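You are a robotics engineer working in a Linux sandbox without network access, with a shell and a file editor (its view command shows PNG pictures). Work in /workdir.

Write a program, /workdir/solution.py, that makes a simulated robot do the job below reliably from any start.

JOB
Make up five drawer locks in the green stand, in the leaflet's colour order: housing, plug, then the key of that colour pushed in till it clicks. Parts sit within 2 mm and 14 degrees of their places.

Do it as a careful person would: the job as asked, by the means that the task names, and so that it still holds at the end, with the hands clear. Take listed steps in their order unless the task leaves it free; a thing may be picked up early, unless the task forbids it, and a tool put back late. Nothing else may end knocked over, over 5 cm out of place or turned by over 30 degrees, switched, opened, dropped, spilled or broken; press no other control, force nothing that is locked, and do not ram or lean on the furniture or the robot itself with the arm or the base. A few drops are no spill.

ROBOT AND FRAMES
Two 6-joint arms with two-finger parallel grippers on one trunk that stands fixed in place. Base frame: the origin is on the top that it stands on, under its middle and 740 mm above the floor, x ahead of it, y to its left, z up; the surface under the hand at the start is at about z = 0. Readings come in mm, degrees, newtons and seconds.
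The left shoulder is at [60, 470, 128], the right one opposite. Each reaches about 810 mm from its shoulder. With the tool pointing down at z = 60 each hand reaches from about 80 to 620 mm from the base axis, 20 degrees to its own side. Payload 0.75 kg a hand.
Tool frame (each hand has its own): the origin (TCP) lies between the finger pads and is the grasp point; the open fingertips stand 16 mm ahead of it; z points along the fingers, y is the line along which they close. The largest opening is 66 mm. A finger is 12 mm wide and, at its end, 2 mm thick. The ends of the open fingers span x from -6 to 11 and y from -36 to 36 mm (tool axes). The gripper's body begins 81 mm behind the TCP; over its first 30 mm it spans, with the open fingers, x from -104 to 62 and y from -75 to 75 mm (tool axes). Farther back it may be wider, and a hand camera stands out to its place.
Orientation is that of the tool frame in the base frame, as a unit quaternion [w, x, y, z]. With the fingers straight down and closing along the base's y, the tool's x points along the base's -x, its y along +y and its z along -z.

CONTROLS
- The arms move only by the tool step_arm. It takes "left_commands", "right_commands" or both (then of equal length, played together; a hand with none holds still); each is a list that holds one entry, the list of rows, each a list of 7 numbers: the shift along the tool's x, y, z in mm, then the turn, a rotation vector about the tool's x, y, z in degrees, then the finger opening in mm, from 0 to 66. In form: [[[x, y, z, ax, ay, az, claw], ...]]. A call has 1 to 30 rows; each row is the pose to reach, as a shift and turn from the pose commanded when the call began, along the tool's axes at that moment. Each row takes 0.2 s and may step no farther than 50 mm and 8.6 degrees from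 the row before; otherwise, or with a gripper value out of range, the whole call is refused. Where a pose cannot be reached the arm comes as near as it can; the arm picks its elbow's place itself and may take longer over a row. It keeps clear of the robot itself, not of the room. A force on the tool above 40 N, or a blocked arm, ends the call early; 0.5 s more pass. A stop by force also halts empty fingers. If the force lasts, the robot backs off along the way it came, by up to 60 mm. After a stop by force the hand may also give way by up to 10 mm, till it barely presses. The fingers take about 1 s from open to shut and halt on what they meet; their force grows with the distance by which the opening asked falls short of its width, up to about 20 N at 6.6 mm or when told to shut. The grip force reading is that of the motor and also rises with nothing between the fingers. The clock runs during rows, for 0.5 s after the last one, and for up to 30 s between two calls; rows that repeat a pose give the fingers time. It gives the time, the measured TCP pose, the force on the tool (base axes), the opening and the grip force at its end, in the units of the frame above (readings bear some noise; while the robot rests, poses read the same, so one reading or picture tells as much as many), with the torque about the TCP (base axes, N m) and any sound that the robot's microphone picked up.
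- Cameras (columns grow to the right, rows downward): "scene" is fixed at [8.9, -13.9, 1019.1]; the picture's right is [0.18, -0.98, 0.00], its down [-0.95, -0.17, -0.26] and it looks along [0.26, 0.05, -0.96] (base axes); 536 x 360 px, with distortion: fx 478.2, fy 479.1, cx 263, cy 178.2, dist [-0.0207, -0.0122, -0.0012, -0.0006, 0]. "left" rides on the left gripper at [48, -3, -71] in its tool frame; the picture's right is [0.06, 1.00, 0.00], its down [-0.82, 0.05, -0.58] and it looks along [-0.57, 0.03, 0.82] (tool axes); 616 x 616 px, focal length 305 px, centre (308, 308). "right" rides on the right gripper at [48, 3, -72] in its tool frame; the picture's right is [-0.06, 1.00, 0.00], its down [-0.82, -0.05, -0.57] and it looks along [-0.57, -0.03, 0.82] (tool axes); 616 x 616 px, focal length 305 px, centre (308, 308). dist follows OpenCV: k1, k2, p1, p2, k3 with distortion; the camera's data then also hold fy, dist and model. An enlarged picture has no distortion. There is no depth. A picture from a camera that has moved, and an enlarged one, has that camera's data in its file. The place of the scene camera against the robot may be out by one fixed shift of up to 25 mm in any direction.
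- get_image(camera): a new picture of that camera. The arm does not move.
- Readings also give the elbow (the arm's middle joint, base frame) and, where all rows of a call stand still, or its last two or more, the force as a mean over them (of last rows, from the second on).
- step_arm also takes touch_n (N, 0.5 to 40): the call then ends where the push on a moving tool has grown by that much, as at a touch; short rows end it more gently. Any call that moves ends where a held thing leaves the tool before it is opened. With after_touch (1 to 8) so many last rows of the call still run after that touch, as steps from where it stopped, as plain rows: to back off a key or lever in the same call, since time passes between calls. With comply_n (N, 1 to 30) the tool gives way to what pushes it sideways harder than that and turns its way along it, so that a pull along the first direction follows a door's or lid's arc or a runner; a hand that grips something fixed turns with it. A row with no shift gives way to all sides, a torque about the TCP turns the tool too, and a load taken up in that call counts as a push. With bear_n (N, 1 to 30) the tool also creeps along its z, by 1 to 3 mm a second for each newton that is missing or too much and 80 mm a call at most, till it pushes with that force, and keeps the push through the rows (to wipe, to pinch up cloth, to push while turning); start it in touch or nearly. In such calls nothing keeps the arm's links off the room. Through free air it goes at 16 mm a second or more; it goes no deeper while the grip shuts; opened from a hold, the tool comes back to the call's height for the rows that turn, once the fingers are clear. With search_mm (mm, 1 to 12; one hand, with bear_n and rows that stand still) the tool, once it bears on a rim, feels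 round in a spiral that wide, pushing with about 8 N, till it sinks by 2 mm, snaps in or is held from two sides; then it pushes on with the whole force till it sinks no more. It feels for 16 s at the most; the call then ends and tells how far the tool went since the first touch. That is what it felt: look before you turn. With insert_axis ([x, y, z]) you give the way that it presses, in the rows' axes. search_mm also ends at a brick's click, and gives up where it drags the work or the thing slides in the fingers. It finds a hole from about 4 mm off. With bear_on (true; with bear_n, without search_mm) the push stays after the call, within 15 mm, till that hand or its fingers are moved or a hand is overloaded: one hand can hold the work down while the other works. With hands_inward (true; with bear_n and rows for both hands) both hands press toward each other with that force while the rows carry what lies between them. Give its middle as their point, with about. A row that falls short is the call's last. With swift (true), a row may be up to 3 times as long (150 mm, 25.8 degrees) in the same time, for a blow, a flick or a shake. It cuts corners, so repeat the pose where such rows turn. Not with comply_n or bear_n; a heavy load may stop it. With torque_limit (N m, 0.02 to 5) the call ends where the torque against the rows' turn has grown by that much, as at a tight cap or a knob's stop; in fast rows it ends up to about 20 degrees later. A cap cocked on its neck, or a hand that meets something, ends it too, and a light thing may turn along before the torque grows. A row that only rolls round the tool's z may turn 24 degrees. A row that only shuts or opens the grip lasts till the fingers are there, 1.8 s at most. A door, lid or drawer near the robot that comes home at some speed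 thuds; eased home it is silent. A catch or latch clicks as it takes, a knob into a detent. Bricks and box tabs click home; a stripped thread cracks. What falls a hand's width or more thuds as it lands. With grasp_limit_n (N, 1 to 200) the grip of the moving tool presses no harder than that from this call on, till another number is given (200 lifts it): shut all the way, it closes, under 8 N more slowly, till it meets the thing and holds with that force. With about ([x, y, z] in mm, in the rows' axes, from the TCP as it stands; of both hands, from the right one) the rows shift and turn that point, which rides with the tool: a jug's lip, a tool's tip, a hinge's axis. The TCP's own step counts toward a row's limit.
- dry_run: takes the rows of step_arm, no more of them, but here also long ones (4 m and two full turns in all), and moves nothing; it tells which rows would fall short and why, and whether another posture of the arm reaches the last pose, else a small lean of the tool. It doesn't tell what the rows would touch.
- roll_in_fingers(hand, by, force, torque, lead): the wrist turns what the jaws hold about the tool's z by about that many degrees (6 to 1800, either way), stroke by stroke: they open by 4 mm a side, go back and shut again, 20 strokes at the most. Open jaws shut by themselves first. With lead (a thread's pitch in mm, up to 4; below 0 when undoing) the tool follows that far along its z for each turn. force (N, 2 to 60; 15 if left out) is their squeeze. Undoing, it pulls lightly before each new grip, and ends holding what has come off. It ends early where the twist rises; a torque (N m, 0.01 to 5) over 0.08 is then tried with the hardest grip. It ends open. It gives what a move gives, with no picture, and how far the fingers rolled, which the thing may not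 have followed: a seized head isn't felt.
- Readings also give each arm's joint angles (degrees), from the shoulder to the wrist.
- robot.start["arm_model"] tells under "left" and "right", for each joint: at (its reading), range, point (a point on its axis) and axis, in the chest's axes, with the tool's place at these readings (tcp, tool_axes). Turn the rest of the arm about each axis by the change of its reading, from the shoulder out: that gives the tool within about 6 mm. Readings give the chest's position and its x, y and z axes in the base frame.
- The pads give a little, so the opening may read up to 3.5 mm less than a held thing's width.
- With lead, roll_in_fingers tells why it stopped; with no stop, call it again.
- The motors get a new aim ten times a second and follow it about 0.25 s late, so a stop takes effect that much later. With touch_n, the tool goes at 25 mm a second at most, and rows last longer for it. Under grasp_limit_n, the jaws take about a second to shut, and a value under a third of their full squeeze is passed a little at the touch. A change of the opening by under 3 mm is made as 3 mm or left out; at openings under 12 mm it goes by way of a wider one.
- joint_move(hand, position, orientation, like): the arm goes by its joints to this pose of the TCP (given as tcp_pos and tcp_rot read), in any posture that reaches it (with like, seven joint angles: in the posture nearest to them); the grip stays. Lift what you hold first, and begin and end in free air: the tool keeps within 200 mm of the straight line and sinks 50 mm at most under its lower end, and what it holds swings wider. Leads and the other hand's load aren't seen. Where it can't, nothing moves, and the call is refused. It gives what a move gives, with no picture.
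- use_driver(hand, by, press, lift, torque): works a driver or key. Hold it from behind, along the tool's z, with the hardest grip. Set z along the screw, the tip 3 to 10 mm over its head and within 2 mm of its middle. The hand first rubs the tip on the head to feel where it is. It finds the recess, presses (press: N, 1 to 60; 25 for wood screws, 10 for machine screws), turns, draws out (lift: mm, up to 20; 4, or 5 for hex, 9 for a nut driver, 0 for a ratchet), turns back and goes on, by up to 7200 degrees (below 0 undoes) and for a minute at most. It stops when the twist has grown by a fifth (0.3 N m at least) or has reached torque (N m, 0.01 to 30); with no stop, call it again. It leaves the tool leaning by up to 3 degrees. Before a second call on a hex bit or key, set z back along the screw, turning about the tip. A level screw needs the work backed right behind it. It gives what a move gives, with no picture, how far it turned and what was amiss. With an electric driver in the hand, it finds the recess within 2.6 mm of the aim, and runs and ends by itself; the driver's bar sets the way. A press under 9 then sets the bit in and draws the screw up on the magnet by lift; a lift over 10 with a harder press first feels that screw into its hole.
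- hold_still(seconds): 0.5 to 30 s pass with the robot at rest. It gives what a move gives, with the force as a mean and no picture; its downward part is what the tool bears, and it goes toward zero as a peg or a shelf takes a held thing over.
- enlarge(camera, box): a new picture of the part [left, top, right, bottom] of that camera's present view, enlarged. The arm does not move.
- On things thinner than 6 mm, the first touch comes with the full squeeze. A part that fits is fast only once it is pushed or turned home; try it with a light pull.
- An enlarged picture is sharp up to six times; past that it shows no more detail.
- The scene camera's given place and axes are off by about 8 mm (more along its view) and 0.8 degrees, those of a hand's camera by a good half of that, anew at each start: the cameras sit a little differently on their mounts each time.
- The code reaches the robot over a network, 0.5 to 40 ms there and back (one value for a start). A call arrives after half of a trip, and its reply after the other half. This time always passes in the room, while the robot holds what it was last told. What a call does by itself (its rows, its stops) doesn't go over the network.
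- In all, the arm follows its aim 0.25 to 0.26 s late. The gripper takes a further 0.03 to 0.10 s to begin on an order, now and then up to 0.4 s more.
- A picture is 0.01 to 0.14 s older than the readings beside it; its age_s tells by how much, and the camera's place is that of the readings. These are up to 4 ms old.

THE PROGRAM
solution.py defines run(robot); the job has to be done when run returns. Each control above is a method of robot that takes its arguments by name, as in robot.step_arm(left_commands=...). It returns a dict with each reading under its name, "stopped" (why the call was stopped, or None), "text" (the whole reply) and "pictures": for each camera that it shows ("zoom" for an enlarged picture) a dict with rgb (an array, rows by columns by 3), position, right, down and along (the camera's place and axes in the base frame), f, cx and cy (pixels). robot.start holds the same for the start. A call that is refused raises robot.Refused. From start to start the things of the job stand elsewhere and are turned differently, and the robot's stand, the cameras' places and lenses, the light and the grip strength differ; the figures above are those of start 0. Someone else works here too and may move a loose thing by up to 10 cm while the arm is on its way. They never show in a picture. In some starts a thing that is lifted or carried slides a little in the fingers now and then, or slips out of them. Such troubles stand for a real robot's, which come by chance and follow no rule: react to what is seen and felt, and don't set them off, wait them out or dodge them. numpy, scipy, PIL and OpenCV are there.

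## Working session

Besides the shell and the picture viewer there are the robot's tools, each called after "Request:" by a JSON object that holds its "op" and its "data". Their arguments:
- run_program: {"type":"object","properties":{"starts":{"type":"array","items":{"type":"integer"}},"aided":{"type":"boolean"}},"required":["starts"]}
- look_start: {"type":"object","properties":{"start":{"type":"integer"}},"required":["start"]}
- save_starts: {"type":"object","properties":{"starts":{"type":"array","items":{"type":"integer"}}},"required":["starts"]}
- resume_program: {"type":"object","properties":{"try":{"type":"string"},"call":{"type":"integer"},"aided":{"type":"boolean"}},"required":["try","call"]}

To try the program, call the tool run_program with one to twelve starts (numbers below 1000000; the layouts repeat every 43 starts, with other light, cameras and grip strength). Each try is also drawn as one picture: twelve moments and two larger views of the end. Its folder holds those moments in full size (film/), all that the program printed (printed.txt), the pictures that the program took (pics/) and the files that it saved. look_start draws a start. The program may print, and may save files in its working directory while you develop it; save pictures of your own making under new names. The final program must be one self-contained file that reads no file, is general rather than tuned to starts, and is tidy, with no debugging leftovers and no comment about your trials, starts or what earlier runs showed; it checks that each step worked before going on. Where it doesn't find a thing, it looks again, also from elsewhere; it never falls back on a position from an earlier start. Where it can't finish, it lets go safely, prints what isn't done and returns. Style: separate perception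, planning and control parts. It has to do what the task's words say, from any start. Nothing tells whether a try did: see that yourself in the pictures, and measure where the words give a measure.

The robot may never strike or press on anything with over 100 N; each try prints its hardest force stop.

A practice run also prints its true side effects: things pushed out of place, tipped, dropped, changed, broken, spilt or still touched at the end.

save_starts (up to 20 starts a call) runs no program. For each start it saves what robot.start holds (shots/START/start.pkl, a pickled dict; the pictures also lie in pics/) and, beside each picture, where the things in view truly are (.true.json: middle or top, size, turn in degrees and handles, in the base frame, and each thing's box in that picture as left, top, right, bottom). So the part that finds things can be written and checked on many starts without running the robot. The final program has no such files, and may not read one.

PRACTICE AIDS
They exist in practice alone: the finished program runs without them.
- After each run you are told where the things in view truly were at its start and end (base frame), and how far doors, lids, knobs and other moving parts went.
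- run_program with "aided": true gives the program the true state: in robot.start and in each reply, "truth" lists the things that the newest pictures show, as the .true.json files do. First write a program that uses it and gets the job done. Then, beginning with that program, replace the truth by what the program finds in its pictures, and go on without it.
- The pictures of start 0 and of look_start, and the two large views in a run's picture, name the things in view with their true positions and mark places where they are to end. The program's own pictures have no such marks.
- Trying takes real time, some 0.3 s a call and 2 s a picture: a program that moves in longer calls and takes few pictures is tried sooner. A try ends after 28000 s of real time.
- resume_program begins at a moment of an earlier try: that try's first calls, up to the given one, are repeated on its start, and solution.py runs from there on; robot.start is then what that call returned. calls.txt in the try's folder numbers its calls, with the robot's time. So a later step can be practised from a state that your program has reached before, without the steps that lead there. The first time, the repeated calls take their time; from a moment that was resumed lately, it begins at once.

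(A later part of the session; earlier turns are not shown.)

```bash
cd /workdir; cat dev/src/45_plan.py dev/src/50_arm.py
```

```text
# ---------------------------------------------------------------- planning: grasps, places and routes

HOVER, PULL, REGRASP_COST = 40.0, 45.0, 50.0


def grasps_of(kind):
    """Poses of the tool in a part's frame: the fingers close across its axis and may lean about that line."""
    leans = ([0, 10, 20, 28, 35, 42, 49, 56, 70, 90], [75, 90, 105], [90, 110, 124, 131, 138, 145])
    grasps = []
    for depth, lean in zip(kind.pads, leans):
        R = about(EZ, np.arange(0, 360.0, 180 if kind is KEY else 15))[:, None] @ DOWN @ about(EY, np.union1d(lean, np.negative(lean)))
        grasps.append(Pose(-depth * EZ, R) * Pose(-PADS))
    return Pose.join(grasps)


def clear_of_floor(opening, tools, floor):
    """How far tools must rise for their fingertips to clear a floor."""
    tips = np.vstack([finger_points(FINGER_CORNERS[:4], opening, side) for side in (1, -1)])
    return np.maximum(floor + 1.2 - tools(tips)[..., 2].min(-1), 0)


def hold_costs(arm, opening, tools, floor, solids, most_rise):
    """What it costs an arm to have its tool at each of these poses round a part; infinite where it can't be done."""
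    lean, roll = slant(-tools.R[..., 2]), np.abs(tools.R[..., 2, 1])
    costs = np.where((lean < 59) & (roll < 0.3), 0.2 * lean + 3 * (lean / 40) ** 4 + 40 * roll, np.inf)
    usable = np.isfinite(costs)
    tools = tools[usable]
    rise = clear_of_floor(opening, tools, floor)
    tools = tools.shifted(rise[:, None] * EZ)
    codes = np.round(np.c_[tools.p, 50 * tools.R.reshape(-1, 9)] + 0.123) @ np.exp(np.arange(12))
    _, first, same = np.unique(codes, return_index=True, return_inverse=True)
    tools = tools[first]
    q = arm.chain.reach(tools)
    extra = arm.chain.strain(q) + 0.3 * arm.chain.strain(arm.chain.reach(tools.shifted(EZ * (HOVER + 5))))
    extra += np.where(rise[first] < most_rise, rise[first], np.inf)
    reached = np.isfinite(extra)
    gaps = arm_clearance(arm.chain, q[reached], hand_spheres(opening), solids, 8.0, table=-3.0)
    extra[reached] += np.where(gaps > -2, 45 * (1 - gaps / 8.0) ** 2 + 80 * np.maximum(0.8 - gaps, 0), np.inf)
    folded = np.isfinite(extra) & (q[:, 2] > FOLDED)
    gaps = arm_clearance(arm.chain, q[folded] - arm.offset, hand_spheres(WIDE), [arm.berth], 20.0, table=-50.0)
    extra[folded] += np.where(gaps > -12, 40 * (1 - gaps / 20.0) ** 2, np.inf)
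    costs[usable] += extra[same]
    return costs


def squared_up(pose, across):
    """A round part's pose, rolled about its own axis till its y is as near as can be to a direction."""
    return pose * upright(0, 0, 0, angle_about(EZ, EY, pose.R.T @ across))


def free_spots(solids, count=26):
    """Places on the table, spread over its middle, with room round them; and that room."""
    spots = level_grid(np.arange(100, 431, 10.0), np.arange(-260, 301, 10.0))
    column = spots[:, None] + np.array([5.0, 30.0, 60.0])[:, None] * EZ
    room = clearance(column, np.zeros(3), solids, 75)
    liking, chosen = np.where(room > 33, room - 0.12 * np.abs(spots[:, 1]) - 0.05 * np.abs(spots[:, 0] - 230), -np.inf), []
    while len(chosen) < count and np.isfinite(liking.max()):
        chosen.append(liking.argmax())
        liking[np.linalg.norm(spots - spots[chosen[-1]], axis=1) < 55] = -np.inf
    return spots[chosen], room[chosen]


class Plan:
    """The cheapest way of one part to its seat: directly, or set down and taken anew on the way."""

    def __init__(self, world, arms, part, lock):
        self.world, self.arms, self.part, self.kind = world, arms, part, part.kind
        self.solids = world.solids(without=part)
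        self.grasps = grasps_of(self.kind)
        self.seats = world.stand * lock.seat(self.kind) * upright(0, 0, 0, np.array([0.0, 180.0]))
        self.to_seat = np.array([self.seat_costs(arm, self.grasps).min(0) for arm in arms])
        self.rests = self.onward = self.to_rest = None

    def seat_costs(self, arm, grasps):
        """Costs of each grasp at the seat; one is dear if the camera would look along the part and not see its tip."""
        tools = self.seats[:, None] * grasps
        lean = slant(-tools.R[..., 2])
        costs = hold_costs(arm, self.kind.opening, tools, self.kind.rim(self.seats[0]), self.solids, 10.0)
        costs += 45 * np.exp(-(slant(unit(grasps(arm.eye.pose.p) - grasps(PADS))) / 14) ** 2)
        if self.kind is KEY:
            return costs
        return costs + np.where(lean < 37, 0.4 * lean, np.inf) + 6 * np.abs(tools.R[..., 1] @ self.world.stand.R[:, 1])

    def rest_costs(self, arm, rests, grasps):
        return hold_costs(arm, self.kind.opening, rests[:, None] * grasps, 0.0, self.solids, 7.0 if self.kind is KEY else 4.0)

    def weigh_rests(self):
        """Finds poses on the table at which the part could wait, and what the way on from each would cost."""
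        shapes = [] if self.kind is KEY else self.kind.rests["standing"][:1]
        if self.kind is KEY or not self.part.standing:
            shapes += [self.kind.rests["lying"][0] * upright(0, 0, 0, roll) for roll in (0, 180)]
        spots, room = free_spots(self.solids)
        places = Pose(spots[:, None], about(EZ, np.arange(0, 360.0, 30)))
        self.rests = Pose.join([places * shape for shape in shapes])
        toll = REGRASP_COST + np.tile(np.repeat(0.4 * (75 - room), 12), len(shapes)) + 0.2 * slant(self.rests.R[..., 2])
        table = np.stack([self.rest_costs(arm, self.rests, self.grasps) for arm in self.arms], 1)
        seatable = ((self.rests.R[:, 2, 2] > 0.9) | (self.kind is KEY))[:, None, None]
        self.to_rest = np.full(self.to_seat.shape, np.inf)
        for _ in range(3):
            exits = np.where(seatable, np.minimum(self.to_seat, self.to_rest), self.to_rest)
            self.onward = toll + (table + exits).min((1, 2), initial=np.inf)
            self.to_rest = (table + self.onward[:, None, None]).min(0, initial=np.inf)

    def hidden_share(self, arm, tools):
        """How much of the part other things hide from a hand's camera, hovering over each of these poses."""
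        marks = self.part.pose(np.outer([0] if self.part.standing else [0, 0.5, 1], self.kind.tip))[:, None]
        eyes, steps = tools.shifted(HOVER * EZ)(arm.eye.pose.p).reshape(-1, 1, 1, 3), np.arange(12.0, 70, 8)
        rays = marks + steps[:, None] * unit(eyes - marks)
        gaps = clearance(rays.reshape(-1, len(steps), 3), np.full(len(steps), 3.0), self.solids, 1.0)
        return (gaps < 0).reshape(*tools.p.shape[:-1], -1).mean(-1)

    def leanings(self, tools, near=None, loyalty=0.0, shunned=()):
        """Each arm's costs for a poor view from over these poses, for turns that have failed, and for leaving the posture that it has."""
        def likeness(R, spread):
            return np.exp(-(np.linalg.norm(tools.R - R, axis=(-2, -1)) / spread) ** 2)

        costs = [75 * self.hidden_share(arm, tools) - loyalty * (arm is near) * likeness(arm.pose.R, 0.25) for arm in self.arms]
        return np.array(costs) + 25 * sum(likeness(R, 0.6) for R in shunned)

    def pick(self, *wishes):
        """Cost, arm and tool pose of the best grasp."""
        pose = self.part.pose
        if self.kind is not KEY and abs(pose.R[2, 2]) < 0.5:
            pose = squared_up(pose, np.cross(EZ, pose.R[:, 2]))
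        aside = np.array([0.0, -2.7, 2.7])[:, None]
        tools, floor = pose * self.grasps * Pose(aside[..., None] * EX), pose(self.kind.hull())[:, 2].min()
        floor = floor if floor > 3 else 0.0
        costs = np.array([hold_costs(arm, self.kind.opening, tools, floor, self.solids, 7.0 if self.kind is KEY else 4.0) for arm in self.arms])
        costs += 4 * np.abs(aside) + self.leanings(tools, *wishes)
        to_seat = (self.to_seat if self.part.standing or self.kind is KEY else self.to_seat + np.inf)[:, None]
        if self.rests is None and (costs + to_seat).min() > costs.min() + REGRASP_COST:
            self.weigh_rests()
        costs += to_seat if self.rests is None else np.minimum(to_seat, self.to_rest[:, None])
        k, *best = np.unravel_index(costs.argmin(), costs.shape)
        tool = tools[tuple(best)]
        return costs.min(), self.arms[k], tool.shifted(EZ * clear_of_floor(self.kind.opening, tool, floor))

    def drag(self, *wishes):
        """Cost, arm, tool pose and pull for sliding the part to more room, with the shut fingertips pressed on it."""
        kind, pose = self.kind, self.part.pose
        hull, pulls = pose(kind.hull()), PULL * ring(1, 0, 16)[:, :3]
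        ways = hull + (np.linspace(0, 1, 7)[:, None, None] * pulls).reshape(-1, 1, 3)
        gaps = clearance(ways, np.zeros(len(hull)), self.solids, 30.0).reshape(7, -1)
        inward = pulls @ unit(self.world.stand.p - pose.p) / PULL
        gains = np.where(gaps.min(0) > min(gaps[0, 0], 2) - 1, gaps[-1] - gaps[0] + 3 * inward, -np.inf)
        best = np.argsort(-gains)[:5]
        shares = np.array([0.0] if self.part.standing else [0.22, 0.55, 0.85] if kind is KEY else [0.5, 0.25, 0.75])
        spots = pose(np.outer(shares, kind.tip)) * [1, 1, 0] + hull[:, 2].max() * EZ
        leans = np.array([0.0, 20, -20, 35, -35, 50, -50])
        R = about(EZ, np.arange(0, 360.0, 15))[:, None] @ DOWN @ about(EY, leans)
        tools = Pose(spots[:, None, None], R) * Pose(np.outer(4.9 * np.sign(leans), EX) - FINGERTIP)
        steps = (np.linspace(0, 1, 3)[:, None, None] * pulls[best])[:, :, None, None, None]
        costs = np.array([hold_costs(arm, 0.0, tools.shifted(steps), 0.0, self.solids, 4.0).max(0) for arm in self.arms])
        costs += self.leanings(tools, *wishes)[:, None] + 20 * np.arange(len(shares))[:, None, None] - 4 * gains[best, None, None, None]
        k, pull, *tool = np.unravel_index(costs.argmin(), costs.shape)
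        return costs.min(), self.arms[k], tools[tuple(tool)], pulls[best[pull]]

    def stand_off(self, arm, tool):
        """A small level shift that keeps the open fingers farther from what stands near while they go down or up."""
        shifts = np.vstack([0 * EX, 2.5 * ring(1, 0, 8)[:, :3]])
        spheres = hand_spheres(self.kind.opening)
        gaps = clearance(tool.shifted(shifts + 3 * EZ)(spheres[:, :3]), spheres[:, 3], self.solids, 4.0)
        return shifts[np.argmax(gaps - 0.2 * np.linalg.norm(shifts, axis=1) - 0.15 * np.abs(shifts @ tool.R[:, 1]))]

    def place(self, arm, held):
        """For a part held thus in the tool frame: its goal, whether that is its seat, and the held pose to use."""
        costs = self.seat_costs(arm, Pose.join([held.inv()]))[:, 0]
        options = [(costs.min(), self.seats[costs.argmin()], True, held)]
        if self.rests is None and costs.min() > REGRASP_COST + 15:
            self.weigh_rests()
        if self.rests is not None and len(self.rests):
            level = held if self.kind is KEY else squared_up(held, EY)
            standing = self.rests.R[:, 2, 2] > 0.9
            for chosen, pose in ((standing, held), (~standing, level)):
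                if chosen.any():
                    rests = self.rests[chosen]
                    costs = self.rest_costs(arm, rests, Pose.join([pose.inv()]))[:, 0] + np.minimum(self.onward[chosen], 1e3)
                    options.append((costs.min(), rests[costs.argmin()], False, pose))
        return min(options, key=lambda option: option[0])


def vantage(arms, target, distance, solids, yaw=0.0, side=None, above=25.0):
    """Arm and joint angles from which a hand camera has a point in the clear band over its fingers.

    The line of sight is as near as can be to straight down, or to the direction side; the hand's yaw near the one given.
    """
    wanted = -EZ if side is None else unit(side)
    leans = level_grid(*[np.array([-40, -28, -18, -9, 0, 9, 18, 28, 40.0])] * 2)
    yaws = np.arange(-180, 180.0, 20)
    costs = (0.7 * np.linalg.norm(leans, axis=1)[:, None] + 0.2 * np.abs(yaws)).ravel()
    options = []
    for arm in arms:
        sight = arm.eye.pose.R @ about(EX, above) @ EZ
        aimed = Rotation.align_vectors([wanted, about(EZ, yaw) @ EY], [sight, EY], [1e3, 1])[0].as_matrix()
        R = (turn(leans)[:, None] @ about(wanted, yaws) @ aimed).reshape(-1, 3, 3)
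        q = arm.chain.reach(Pose(target, R) * Pose(-arm.eye.pose.p - distance * sight))
        total = costs + 0.5 * arm.chain.strain(q)
        best = [k for k in np.argsort(total)[:300] if np.isfinite(total[k])]
        free = arm_clearance(arm.chain, q[best], hand_spheres(WIDE), solids, 30.0) > 25
        options += [(total[k], arm, q[k]) for k in np.array(best, int)[free][:1]]
    return min(options, key=lambda option: option[0])[1:] if options else (None, None)


def route(chain, start, end, spheres, solids):
    """Joint angles along a way between two postures, arched as little as keeps it clear."""
    t = np.linspace(0, 1, 41)[:, None]
    best = -np.inf, None
    for back, up in ((0, 0), (3, 2), (6, 4), (12, 0), (10, 8), (20, 0), (16, 14), (30, -10), (30, 10), (45, -10)):
        path = start + t * (end - start) + np.sin(np.pi * t).clip(0) ** 0.6 * [0, -back, -up, 0, back + up, 0]
        path[1:-1] = np.clip(path[1:-1], chain.low + 4 + 8 * np.eye(6)[2], chain.high - 4)
        gaps = arm_clearance(chain, path, spheres, solids, 25.0)
        gone = np.r_[0, np.linalg.norm(np.diff(chain.pose(path).p, axis=0), axis=1).cumsum()]
        spare = (gaps - np.minimum(22, np.minimum(gaps[0] + 0.2 * gone, gaps[-1] + 0.2 * (gone[-1] - gone)))).min()
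        if spare > best[0]:
            best = spare, path
        if spare > -2:
            break
    return best[1]


# ---------------------------------------------------------------- control: one arm

# Degrees by which friction lets each joint trail its aim.
DEAD_BAND = np.array([0.12, 0.8, 0.48, 0.2, 0.25, 0.2])
# Newtons: what friction adds to the upward force while a hand sinks freely, at least and at most; the hardest push.
FREE_DRAG, HARDEST_PUSH = (2.0, 4.0), 32.0


class Mishap(Exception):
    """A step didn't work out; the job goes on from a fresh look."""


SETBACKS = (Mishap, ValueError, cv2.error)


class Arm:
    """One arm with its gripper and camera. q are the motors' readings, q + offset the true joint angles.

    berth is the room round its base from which the robot keeps the hand out.
    """

    def __init__(self, robot, side):
        self.robot, self.side = robot, side
        self.sign = 1 if side == "left" else -1
        self.chain = Chain(robot.start, side)
        self.claw, self.clicked = WIDE, False
        self.berth = Solid(Pose(self.chain.points[0] * [1, 1, 0]), (0, 0, 88), 106)
        self.lag, self.offset = np.zeros(6), np.zeros(6)
        self.read(robot.start)
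        self.eye = Eye(self.chain.pose(self.q).inv() * View(robot.start["pictures"][side]).camera)

    @property
    def pose(self):
        return self.chain.pose(self.q + self.offset)

    @property
    def holding(self):
        return self.claw == 0 and self.width > 3

    def read(self, reply):
        w, x, y, z = reply[self.side + "_tcp_rot"]
        read = Pose(reply[self.side + "_tcp_pos"], Rotation.from_quat([x, y, z, w]).as_matrix())
        q = np.array(reply[self.side + "_joint angles"])[JOINTS]
        tool, jac = self.chain.jacobian(q)
        self.q = q + np.linalg.solve(jac.T @ jac + np.eye(6), jac.T @ read.minus(tool))
        self.width = reply[self.side + "_grip_width"]
        self.force = np.array(reply[self.side + "_contact_force"])
        self.clicked |= any(sound in str(reply.get("heard")) for sound in ("snap", "click"))

    def look(self, at=None, size=None, box=None):
        """A picture from the hand: the whole, or enlarged to a box of pixels or to so many mm round a point."""
        if at is not None:
            whole = View(self.robot.start["pictures"][self.side])
            whole.camera = self.pose * self.eye.pose
            half = int(np.clip(size / 2 * whole.scale(at), whole.size[0] / 12, whole.size[0] / 2))
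            u, v = np.clip(whole.project(at), half, whole.size - half).astype(int).tolist()
            box = [u - half, v - half, u + half, v + half]
        if box is None:
            view = View(self.robot.get_image(camera=self.side)["pictures"][self.side])
        else:
            view = View(self.robot.enlarge(camera=self.side, box=box)["pictures"]["zoom"])
        q = self.chain.solve(view.camera * self.eye.given.inv(), self.q)
        if q is not None:
            self.lag, self.q = self.lag + self.q - q, q
        tool = self.pose
        view.camera = tool * self.eye.pose
        for side in (1, -1):
            for corners in (FINGER_CORNERS, FINGER_ROOT):
                view.hide(tool(finger_points(corners, self.width, side)))
        margin = 2 * int(0.25 * view.scale(tool(FINGERTIP))) + 3
        view.hidden = cv2.dilate(view.hidden, np.ones((margin, margin), np.uint8))
        note(cam=view.camera, tool=tool, width=self.width, side=self.side)  #DBG
        return view

    def commands(self, aims):
        """The rows for some aims, which are given as motor angles."""
        steps = self.chain.pose(self.q + self.lag).inv() * self.chain.pose(np.array(aims))
        return {self.side + "_commands": [np.c_[steps.p, turn_of(steps.R), np.full(len(aims), self.claw)].tolist()]}

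    def reaches(self, goal):
        """Whether the robot lets the tool go straight to a pose near by."""
        q = self.chain.solve(goal, self.q + self.offset)
        return q is not None and "short" not in self.robot.dry_run(**self.commands([q - self.offset]))["text"]

    def widen_berth(self):
        if self.q[2] > FOLDED:
            self.berth = Solid(self.berth.pose, self.berth.half + 3 * EZ, self.berth.radius + 5)

    def send(self, aims, claw=None, pressing=False):
        """Plays rows. Unless it is pressing, what lag friction doesn't explain is taken for sag."""
        self.claw = self.claw if claw is None else float(min(claw, WIDE))
        before, held = self.q, self.holding
        try:
            reply = self.robot.step_arm(**self.commands(aims))
        except self.robot.Refused as refusal:
            raise Mishap(f"the {self.side} arm refused a move: {refusal}") from refusal
        self.read(reply)
        moved = self.q - before
        trust = 0 if pressing else np.clip((np.abs(moved) - 0.1) / 3.0, 0, 1) * 0.7 + 0.3 * (np.abs(moved) > 0.1)
        if "short by" not in reply["text"]:
            self.lag = aims[-1] - self.q
        self.lag += trust * (np.sign(moved) * DEAD_BAND - self.lag)
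        if reply["stopped"]:
            self.lag = np.zeros(6)
            raise Mishap(f"the {self.side} arm was stopped: {reply['stopped']}")
        if held and not self.holding:
            raise Mishap(f"the {self.side} hand holds nothing")

    def grip(self, opening):
        self.send([self.q + self.lag] * 3, opening)

    def relax(self):
        """Takes back the push that the arm has built up against something."""
        self.send([self.q] * 2)

    def follow(self, path, step=33.0, claw=None, pressing=False):
        """Moves along true joint angles, so many mm a row, with each aim ahead by what friction will take."""
        tools = self.chain.pose(path)
        turns = np.linalg.norm(turn_of(tools.R[1:] @ flipped(tools.R[:-1])), axis=1)
        rows = np.r_[0, np.maximum(np.linalg.norm(np.diff(tools.p, axis=0), axis=1) / step, turns / 6.0).cumsum()]
        at = np.linspace(0, rows[-1], max(2, int(np.ceil(rows[-1])) + 1))
        path = np.stack([np.interp(at, rows, joint) for joint in np.transpose(path)], 1)
        for first in range(0, len(path) - 1, 28):
            lag, aims = self.lag if pressing else np.clip(self.lag, -2.5 * DEAD_BAND, 2.5 * DEAD_BAND), []
            piece = path[first:first + 29]
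            for a, b in zip(piece, piece[1:]):
                way = np.sign(b - a) * (np.abs(b - a) > 0.02)
                lag = lag + way * np.maximum(0.85 * DEAD_BAND - way * lag, 0)
                aims.append(b - self.offset + lag)
            self.send(aims + aims[-1:], claw, pressing)

    def go(self, *goals, **options):
        """Moves the tool in straight lines through some poses."""
        path, start = [self.q + self.offset], self.pose
        for goal in goals:
            gap = goal.minus(start)
            for t in np.linspace(0, 1, 2 + int(np.abs(gap).max() / 12))[1:]:
                path.append(self.chain.solve(start.nudged(gap * t), path[-1]))
                if path[-1] is None:
                    raise Mishap(f"the {self.side} arm can't reach that far")
            start = goal
        self.follow(np.array(path), **options)

    def miss(self, goal, tip):
        """The level shift that would bring a point of the tool over its place in a pose."""
        return (goal(tip) - self.pose(tip)) * [1, 1, 0]

    def steer(self, goal, tip, drop=0.0, pressing=False):
        """Brings a point of the tool over its place while it sinks; a small miss is left to the wrist, which sticks least."""
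        here, miss, now = self.pose, self.miss(goal, tip), self.q + self.offset
        q = self.chain.solve(here.shifted(-drop * EZ), now)
        if q is None or np.linalg.norm(miss) > 3 or np.abs(goal.minus(here)[3:]).max() > 2:
            return self.go(goal.shifted((here.p[2] - drop - goal.p[2]) * EZ), pressing=pressing)
        if np.linalg.norm(miss) > 0.15:
            tool, axes, points = self.chain.links(q)
            jac = np.c_[np.radians(np.cross(axes, tool(tip) - points))[:, :2], axes[:, 2]][3:].T
            q[3:] += np.linalg.solve(jac.T @ jac + 0.05 * np.eye(3), jac.T @ miss)
        self.follow(np.array([now, q]), pressing=pressing)

    def settle(self, goal, tolerance, tip=FINGERTIP):
        for _ in range(3):
            if np.linalg.norm(self.miss(goal, tip)) > tolerance:
                self.steer(goal, tip)
                note(settle=-self.miss(goal, tip))  #DBG

    def creep(self, goal, step, limit, tip=None, until=lambda: False):
        """Sinks step by step to the height of a pose, straight down or steering a point of the tool to its place.

        Tells whether it got there; it stops where its push has grown by the limit in N, or a little more while it makes headway.
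        """
        free, short = None, 0.0
        for _ in range(60):
            here = self.pose
            gap = here.p[2] - goal.p[2]
            if gap < 0.5 or until():
                return True
            drop = min(step, max(gap, 1.0))
            self.steer(*((here, FINGERTIP) if tip is None else (goal, tip)), drop, pressing=True)
            headway = here.p[2] - self.pose.p[2]
            short += drop - headway
            note(creep=np.r_[-self.miss(goal, FINGERTIP if tip is None else tip)[:2], self.pose.p[2] - goal.p[2]], force=self.force, short=short, free=free)  #DBG
            if free is None or headway > 0.6 * drop:
                free, short = np.clip(self.force[2], *FREE_DRAG), 0.0
            push = self.force[2] - free
            if push > limit + 2.5 * (short < 3.5) or short > 2 * limit + 2 or np.linalg.norm(self.force) > HARDEST_PUSH:
                break
        return until()

    def rise(self, height, **options):
        """Moves straight up, drawing in toward the shoulder where the arm would get too long."""
        tool = self.pose
        inward = unit((self.chain.points[1] - tool.p) * [1, 1, 0])
        goals = tool.shifted(height * EZ + np.outer(np.arange(0, 60, 4.0), inward))
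        self.go(goals[np.argmax(self.chain.reach(goals)[:, 2] > 12)], **options)

    def swing(self, q, solids, load=None, claw=None):
        """Goes to a posture by a clear route; load are spheres in the tool frame that it carries."""
        if q is None or not np.all(np.isfinite(q)):
            raise Mishap(f"the {self.side} arm can't reach that far")
        spheres = hand_spheres(self.width if claw is None else max(claw, self.width))
        spheres = spheres if load is None else np.vstack([spheres, load])
        self.follow(route(self.chain, self.q + self.offset, q, spheres, solids), claw=claw)
        if np.linalg.norm(self.pose.p - self.chain.pose(q).p) > 20:
            self.widen_berth()
            raise Mishap(f"the {self.side} arm fell short")
```

```bash
cd /workdir; cat dev/src/60_scout.py; cat dev/x_drop.py dev/logwrap.py dev/build.py
```

```text
# ---------------------------------------------------------------- control: looking round

SURVEY_TILES = [[left, 0, left + 250, 250] for left in (0, 183, 366)]

# Views of the stand for calibration: mm along it from its middle, distance, and the hand's yaw and leans in degrees.
STAND_VIEWS = [(40, 230, 0, 15, 0), (80, 190, 60, 10, -10), (90, 180, -60, 15, 10), (60, 150, 0, 5, 15), (110, 150, 20, -15, -10),
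               (20, 170, -20, 30, -5), (100, 130, 0, 10, 0)]


class Scout:
    """Takes the hands round to see things, and keeps the world up to date."""

    def __init__(self, robot):
        self.arms = [Arm(robot, "left"), Arm(robot, "right")]
        self.world = World([arm.chain.points[0] for arm in self.arms])
        self.busy = list(self.arms)
        self.stand, self.stand_lost, self.surveys = None, False, 0

    def park(self, arm):
        if arm in self.busy:
            arm.swing(arm.chain.reach(Pose((270, 480 * arm.sign, 240), DOWN)), self.world.solids(), claw=WIDE)
            self.busy.remove(arm)

    def use(self, arm):
        """Gets the other arm out of the way."""
        for other in self.arms:
            if other is not arm:
                self.park(other)
        self.busy = [arm]

    def view_from(self, target, distance, arms=None, **options):
        """Brings a hand to where its camera looks at a point; None if no hand gets there."""
        arm, q = vantage(arms or self.arms, np.array(target, float), distance, self.world.solids(), **options)
        if arm is not None:
            self.use(arm)
            arm.swing(q, self.world.solids(), claw=WIDE)
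        return arm

    def aim(self, arm, target, distance, yaw, inward, ahead):
        """Turns a hand's camera on a point, leaning farther inward where the arm needs that; tells whether it could."""
        sight = arm.eye.pose.R @ about(EX, 24.0) @ EZ
        for extra in (0, 10, 20, 30):
            R = turn([-arm.sign * (inward + extra), ahead, 0]) @ about(EZ, arm.sign * yaw) @ DOWN
            tool = Pose(target, R) * Pose(-arm.eye.pose.p - distance * sight)
            q = arm.chain.reach(tool)
            if q[2] > 25 and q[4] > 12 and tool.p[2] > 88:
                if arm_clearance(arm.chain, q[None], hand_spheres(WIDE), self.world.solids(), 20.0)[0] > 15:
                    arm.swing(q, self.world.solids())
                    return True
        return False

    def measure_eye(self, arm):
        for openings in ((24.0, WIDE), (36.0, 14.0, WIDE)):
            views, widths = [], []
            for opening in openings:
                arm.grip(opening)
                view = arm.look(arm.pose((3, 0, 5)), 60) if opening < 30 else arm.look()
                view.camera, view.hidden[:] = arm.eye.given, 0
                views.append(view)
                widths.append(arm.width)
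            eye = find_eye(views, widths)
            if eye is not None:
                arm.eye.measured = eye
                return
        raise Mishap(f"the {arm.side} camera doesn't show the fingers")

    def calibrate(self):
        """Finds the stand, and with it where the hands and their cameras truly are."""
        calibration = Calibration(self.arms)
        for arm in self.arms:
            self.use(arm)
            known = self.world.stand is not None
            guess = self.world.stand if known else upright(240, 0, STAND_TOP, -90)
            for k, (shift, distance, yaw) in enumerate([((0, 0, 0), 280, 0), ((-40, 30, 0), 320, 20), ((40, -30, 0), 320, -20)]):
                if self.aim(arm, guess.p + shift, distance, yaw, 25, 0):
                    if arm.eye.measured is arm.eye.given:
                        self.measure_eye(arm)
                    view = arm.look()
                    fit = search_stand(view, guess, 70 if known else 130)
                    note(first=(arm.side, round(fit.score, 2), fit.count))  #DBG
                    if fit.score > 0.55 and fit.count > 150:
                        break
            else:
                raise Mishap(f"the {arm.side} hand doesn't find the stand")
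            calibration.add(arm, view, fit)
            self.world.stand = calibration.stand
            for along, *place in STAND_VIEWS:
                if self.aim(arm, calibration.stand((-arm.sign * along, 0, 0)), *place):
                    view = arm.look()
                    fit = search_stand(view, calibration.stand, 18)
                    view.forget()
                    note(cal=(arm.side, round(fit.score, 2), fit.count, fit.pose.minus(calibration.stand)))  #DBG
                    if fit.score > 0.55:
                        calibration.add(arm, view, fit)
            calibration.revise()
            self.stand = self.world.stand = calibration.stand
        note(calibrated=calibration.state, scores=[round(s.score, 2) for s in calibration.sightings])  #DBG

    def study_leaflet(self):
        """Finds the leaflet and reads the colour order from it."""
        for across, distance in ((-80, 370), (-170, 330), (10, 350), (-120, 400)):
            arm = self.view_from((520, across, 70), distance, side=(1, 0.05, -0.5))
            leaflet = arm and find_leaflet(arm.look())
            if leaflet is None:
                continue
            self.world.leaflet, bar = leaflet, leaflet(LEAFLET_BAR.p)
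            arm = self.view_from(bar, 0.65 * distance, side=-leaflet.R[:, 2] - 0.4 * EZ)
            order = arm and read_leaflet(arm.look(bar, 190), leaflet)
            note(leaflet=leaflet, order=order)  #DBG
            if order:
                self.world.locks = [Lock(index, colour) for index, colour in enumerate(order)]
                return
        raise Mishap("the leaflet can't be read")

    def scan(self, places, yaw):
        """Enlarged pictures of the table round some places."""
        views, sheet = [], rectangle(LEAFLET_HALF_WIDTH + 4, LEAFLET_HEIGHT / 2, 0, 30)[:, :3] + EY * (LEAFLET_HEIGHT / 2 - 3)
        self.world.stand = self.stand
        for x, y in places:
            arm = self.view_from((x, y, 15), 290, yaw=yaw)
            for box in SURVEY_TILES if arm else ():
                views.append(arm.look(box=box))
                note(tile=len(views))  #DBG
                views[-1].hide(self.world.leaflet(sheet))
        return views

    def take_stock(self, views):
        """Brings the loose parts up to date from some views; one that they should show and don't is doubted."""
        world = self.world
        found, unseen = merged(find_parts(views, world, [part for part in world.parts if not part.lock]), world.parts)
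        for part in unseen:
            if not part.lock and any(view.shows(view.project(part.middle), 50) for view in views):
                part.support = min(part.support, DOUBTFUL_SUPPORT)
        world.parts = sort_out(found + unseen, world)
        note(surveyed=[(p.kind.name, p.colour, p.pose, p.support, 100) for p in world.parts], boards=world.boards, stand=world.stand)  #DBG

    def survey(self):
        """Looks over the whole table for the boards and the loose parts, each time from other places."""
        shift, yaw = [((0, 0), 0), ((60, 90), 25), ((-50, -90), -25)][self.surveys % 3]
        self.surveys += 1
        columns = (370, 30, -310) if self.arms[0] in self.busy else (-310, 30, 370)
        views = self.scan([(x + shift[0], y + shift[1]) for k, y in enumerate(columns) for x in (135, 285, 435)[::(-1) ** k]], yaw)
        boards = find_boards(views)
        self.world.boards = boards + [old for old in self.world.boards if not any(new.p[2] == old.p[2] for new in boards)]
        self.take_stock(views)

    def look_round(self, point):
        """Looks for the loose parts within a hand's width of a point."""
        self.take_stock(self.scan([(point[0] + shift, point[1]) for shift in (-75, 0, 75)], 0))

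    def see_stand(self, view):
        """The stand's pose as a close view tells it."""
        stand = refit(view, bench_model(self.world.locks), self.stand, 2.5)
        if stand is None:
            self.stand_lost = True
            raise Mishap("the stand isn't clear to see")
        return stand

    def find_stand_again(self):
        for side in (EX, -EX):
            arm = self.view_from(self.stand.p, 290, side=0.3 * side - EZ)
            view = arm and arm.look()
            fit = arm and search_stand(view, self.stand, 110, [lock.index for lock in self.world.locks if not lock.parts])
            if fit and fit.score > 0.5 and fit.count > 120:
                self.stand = self.world.stand = levelled(view, fit.pose, STAND_TOP, fit.pose.p)
                self.stand_lost = False
                return
        raise Mishap("the stand isn't found")

    def inspect(self, arm, part):
        """Brings the world up to date round a part that a hand hovers over; gives the part as it is now seen."""
        world, view = self.world, arm.look(part.middle, 125)
        if part.lock:
            return self.judge(view, part.lock, part.kind)

        def refitted(pose, model, slack, solid):
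            seen = solid.distance(part.middle[None])[0] < 45 and refit(view, model, pose, slack)
            return levelled(view, seen, pose.p[2], part.middle) if seen else pose

        supports = world.supports()
        world.boards = [refitted(board, board_model(board.p[2], 2.0), 4.0, solid) for board, solid in zip(world.boards, supports)]
        world.stand = refitted(self.stand, bench_model(world.locks), 2.5, supports[-1])
        others = [other for other in world.parts if other is not part]
        found = find_parts([view], world, [part] + [other for other in others if np.linalg.norm(other.middle - part.middle) < 70])
        found, others = merged(found, others)
        world.parts = sort_out(found + others, world, found)
        same = [new for new in found if new in world.parts and new.kind is part.kind and (new.kind is HOUSING or new.colour == part.colour)]
        note(inspected=part.pose, found=[(p.kind.name, p.colour, p.pose, p.support) for p in found])  #DBG
        if not same:
            raise Mishap(f"a {part.kind.name} is no longer where it was seen")
        return min(same, key=lambda new: np.linalg.norm(new.middle - part.middle))

    def judge(self, view, lock, kind):
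        """Records whether a lock's part is home, from a view of it; gives the part if it is stuck on its way there."""
        lock.parts[kind] = lock.seat(kind)
        stand = refit(view, bench_model(self.world.locks), self.stand, 2.5) or self.stand
        del lock.parts[kind]
        pose = find_in_lock(view, stand, lock, kind)
        self.world.parts = [part for part in self.world.parts if part.lock is not lock]
        if pose is None:
            raise Mishap(f"the {kind.name} isn't in the {lock.colour} lock")
        if lock.holds(kind, pose):
            lock.parts[kind] = pose
            return None
        self.world.stand = levelled(view, stand, STAND_TOP, stand(pose.p))
        self.world.parts.append(Part(kind, self.world.stand * pose, lock=lock))
        return self.world.parts[-1]

    def check(self, lock, kind):
        """Goes to look whether a lock's part is home, from a second side if the first doesn't show it."""
        seat = self.stand * lock.seat(kind)
        for side in (EX, -EX):
            arm = self.view_from(seat.p, 165, side=0.6 * side - EZ)
            with suppress(Mishap):
                return arm and self.judge(arm.look(seat.p, 140), lock, kind)

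import random as _rnd
_rnd.seed()
_P = {'key': 0.55, 'plug': 0.15, 'housing': 0.15}
_bring, _commands = Carry.bring, Arm.commands
_fallen = {}
def _bring2(self, goal, height):
    k = (self.kind.name, self.lock.index)
    if _fallen.get(k, 0) < 1 and _rnd.random() < _P[self.kind.name]:
        _fallen[k] = 1; self.arm._fall = True
    try: _bring(self, goal, height)
    finally: self.arm._fall = False
def _commands2(self, aims):
    c = _commands(self, aims)
    if getattr(self, '_fall', False) and len(aims) < 25:
        self._fall = False; rows = c[self.side + '_commands'][0]; k = _rnd.randrange(len(rows))
        rows += [list(rows[-1]) for _ in range(6)]
        for r in rows[k:k + 3]: r[6] = min(self.width + 14, 66)
        note(let_fall=k)
    return c
Carry.bring, Arm.commands = _bring2, _commands2
_DEV_CAPS = (25, 6)

_LOG = []
def _plain(x):
    if isinstance(x, Pose): return ('POSE', x.p, x.R)
    if isinstance(x, (list, tuple)): return type(x)(_plain(a) for a in x)
    if isinstance(x, dict): return {k: _plain(a) for k, a in x.items()}
    return x
def note(**kw): _LOG.append(('note', _plain(kw), {'pictures': {}}))
class _Logged:
    def __init__(s, robot):
        s._r = robot; s.start = robot.start; s.Refused = robot.Refused; s.log = _LOG
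        s._add('start', {}, robot.start)
    def _add(s, name, kw, r):
        o = {k: v for k, v in r.items() if k != 'pictures'}
        o['pictures'] = {c: {k: v for k, v in p.items() if k != 'rgb'} for c, p in r.get('pictures', {}).items()}
        s.log.append((name, kw, o))
    def __getattr__(s, name):
        f = getattr(s._r, name)
        def call(**kw):
            try:
                r = f(**kw)
            except s.Refused as e:
                s.log.append((name, kw, {'refused': str(e), 'pictures': {}})); raise
            s._add(name, kw, r); return r
        return call
MOST_SETBACKS, MOST_SURVEYS = globals().get('_DEV_CAPS', (12, 4))
_run = run
def run(robot):
    import pickle
    del _LOG[:]
    try:
        _run(_Logged(robot))
    finally:
        pickle.dump(_LOG, open('log.pkl', 'wb'))
import sys,glob,re
final='--final' in sys.argv
extra=[a for a in sys.argv[1:] if a.endswith('.py')]
src=''.join(open(f).read() for f in sorted(glob.glob('dev/src/*.py')))
for f in extra: src+='\n'+open(f).read()
if final: src=''.join(l for l in src.splitlines(True) if not l.rstrip().endswith('#DBG'))
else: src+=open('dev/logwrap.py').read()
src=re.sub(r'\n{4,}','\n\n\n',src)
open('solution.py','w').write(src.rstrip()+'\n')
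compile(src,'solution.py','exec')
```

```bash
cd /workdir; rm dev/x_drop.py; cat dev/an.py; cat dev/t41.py; ls runs | tail -12; ls runs/024_start24; head -5 runs/024_start24/calls.txt; wc -l runs/024_start24/calls.txt; cat runs/024_start24/printed.txt; ls runs/024_start24/pics | head; grep -n "random\|default_rng" dev/src/*.py
```

```text
from tools import *
import pickle,time
def unplain(x):
    if isinstance(x,tuple) and len(x)==3 and isinstance(x[0],str) and x[0]=='POSE': return Pose(x[1],x[2])
    if isinstance(x,(list,tuple)): return type(x)(unplain(a) for a in x)
    if isinstance(x,dict): return {k:unplain(a) for k,a in x.items()}
    return x
KN={k.name:k for k in KINDS}
def mk(n,p,c,sc):
    P=Part(KN[n],p,dict.fromkeys(COLOURS,0.),sc); P.colour=c; return P
class Run:
    def __init__(s,d):
        s.d=d if d.startswith('runs') else 'runs/'+d; s.log=[(n,unplain(kw),r) for n,kw,r in lg.load(s.d)]; s.start=int(s.d.split('start')[1])
    def notes(s,key): return [(i,kw) for i,(n,kw,r) in enumerate(s.log) if n=='note' and key in kw]
    def view(s,i):
        while not (s.log[i][0]=='note' and 'cam' in s.log[i][1]): i-=1
        kw=s.log[i][1]; v=vw(list(s.log[i-1][2]['pictures'].values())[0]); v.camera=kw['cam']; tool=kw['tool']; v.tool=tool
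        for side in (1,-1):
            for c in (FINGER_CORNERS,FINGER_ROOT): v.hide(tool(finger_points(c,kw['width'],side)))
        m=2*int(0.25*v.scale(tool(FINGERTIP)))+3; v.hidden=cv2.dilate(v.hidden,np.ones((m,m),np.uint8)); return v
    def truth(s):
        T={}
        L=[t for n,kw,r in s.log for t in r.get('truth',[])]
        if not L:
            for k in (s.start%43,s.start%43+43):
                for f in glob.glob('shots/%d/pics/*.true.json'%k): L+=json.load(open(f))['things']
        for t in L: T.setdefault((t['name'],tuple(np.round(np.array(t['centre'])/8))),t)
        return list(T.values())
    def survey(s,k=0):
        W=World([(60,470,0),(60,-470,0)]); i,kw=s.notes('surveyed')[k]; W.stand=kw['stand']; W.boards=kw['boards']; l=s.notes('leaflet')[-1][1]; W.leaflet=l['leaflet']
        W.locks=[Lock(j,c) for j,c in enumerate(l['order'])]
        lo=s.notes('surveyed')[k-1][0] if k else 0
        V=[s.view(j) for j,_ in s.notes('tile') if lo<j<i]
        for v in V: v.hide(W.leaflet(rectangle(LEAFLET_HALF_WIDTH + 4, LEAFLET_HEIGHT / 2, 0, 30)[:, :3] + EY * (LEAFLET_HEIGHT / 2 - 3)))
        return W,V,[(mk(n,p,c,sc),Fit(p,sc,ct)) for n,c,p,sc,ct in kw['surveyed']]
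def name_of(p): return 'drawer lock housing' if p.kind is HOUSING else p.colour+('-capped plug' if p.kind is PLUG else ' key')
def compare(found,T,verbose=True):
    T=[t for t in T if 'housing' in t['name'] or 'capped' in t['name'] or t['name'].endswith(' key')]; used=set(); out=[]; good=[]
    for p,f in found:
        c=[(np.linalg.norm(p.middle-t['centre']),j) for j,t in enumerate(T) if t['name']==name_of(p)]
        d,j=min(c) if c else (99,-1)
        if d<12 and j not in used and p.standing==(T[j]['tilt']<20): used.add(j); good.append((f.score,f.evidence,d,p.kind.name[0]+('' if p.standing else '_')))
        else: out.append('FALSE %s %s %s tilt%.0f s%.2f e%.0f'%(p.kind.name,p.colour,p.middle.round(),slant(p.pose.R[:,2]),f.score,f.evidence))
    out+=['MISS %s %s t%d'%(t['name'],t['centre'],t['tilt']) for j,t in enumerate(T) if j not in used]
    return ' '.join('%s%.0f/%.0f'%(k,100*s,e) for s,e,d,k in sorted(good)[:15])+' maxd %.1f'%max([g[2] for g in good]+[0]),out
def show(V,found,W,sc=0.45,cols=6,spots=False):
    ims=[]
    for v in V:
        im=np.clip(v.rgb[:,:,::-1]*1.25,0,255).astype(np.uint8); n=0
        for p,f in found:
            if v.shows(v.project(p.middle)): n+=1; im=draw(v,placed(p.kind.model(1.5)(p.pose.inv()(v.camera.p)),p.pose),im)
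        for b in W.boards: im=draw(v,placed(board_model(b.p[2])(b.inv()(v.camera.p)),b),im,(255,255,0))
        if spots:
            for s,uv,_ in busy_spots(v,W): n+=1; cv2.circle(im,tuple(uv.astype(int)),8,(0,0,255),2); cv2.putText(im,'%.0f'%(s*1000),tuple(uv.astype(int)+12),0,1,(0,0,255),2)
            v.forget()
        if n: ims.append(im)
    mont(ims,cols,'view/m1.png',sc)
if __name__=='__main__':
    R=Run(sys.argv[1]); W,V,F=R.survey(); g,o=compare(F,R.truth()); print(g); print('\n'.join(o))
    print([kw['first'] for i,kw in R.notes('first')],R.notes('calibrated')[0][1],[kw['board'] for i,kw in R.notes('board')],len(R.notes('spot')))
    show(V,F,W,0.5,6,True)
from t20 import *
s=24; st=pickle.load(open('shots/%d/start.pkl'%s,'rb')); arms=[FA(st,'left'),FA(st,'right')]; W=world_of(s,arms)
W.leaflet=upright(486.5,-148,0,-83.3)*LEAFLET_LEAN
W.parts=[]
for l in W.locks:
    for k in KINDS[:2]: l.parts[k]=l.seat(k)
p=Part(KEY,upright(469,-131,0,-76)*KEY.rests['lying'][0],dict.fromkeys(COLOURS,0.)); p.pose=p.pose.shifted(np.array([476,-158,3])-p.pose.p); W.parts=[p]
for _ in range(3):
    t=time.time(); P=Plan(W,arms,p,W.locks[3]); print(P.pick()[0],time.time()-t); c,a,tool,pull=P.drag(); print(c,a.side,tool.p,slant(-tool.R[:,2]),pull,time.time()-t); p.pose=p.pose.shifted(pull)
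023_start2
023_start25
023_start30
023_start5
024_start22
024_start23
024_start24
024_start26
024_start27
024_start34
024_start37
024_start7
calls.txt
film
film.png
log.pkl
pics
printed.txt
solution.py
1 3.8 s step_arm
2 5.7 s step_arm
3 7.5 s step_arm
4 7.5 s enlarge
5 9.2 s step_arm
981 runs/024_start24/calls.txt
the right arm was stopped: stopped in row 2 (right hand): the held thing left the tool; the commanded pose is now the measured one
no grasp fits a key
no grasp fits a key
no grasp fits a key
no grasp fits a key
no grasp fits a key
no grasp fits a key
no grasp fits a key
no grasp fits a key
no grasp fits a key
no grasp fits a key
Not done: the key of the red lock
000_left.json
000_left.png
000_right.json
000_right.png
000_scene.json
000_scene.png
005_zoom.json
005_zoom.png
007_left.json
007_left.png
dev/src/20_vision.py:261:    random = np.random.default_rng(0)
dev/src/20_vision.py:276:        step = random.normal(size=(crowd, 7)) * np.array(slack)[[0, 0, 0, 1, 2, 2, 3]] * spread / spreads[0]
dev/src/20_vision.py:277:        step *= random.uniform(0.2, 1, (crowd, 1)) * (np.arange(crowd) >= len(kept))[:, None]
dev/src/35_find.py:241:    random = np.random.default_rng(0)
dev/src/35_find.py:242:    steps = random.normal(size=(2500, 3)) * across + random.normal(size=(2500, 1)) * along * unit(guess.p - view.camera.p)
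dev/src/35_find.py:243:    turns = guess.R @ turn(random.normal(size=(2500, 3)) * [tilt, tilt, spin])
```

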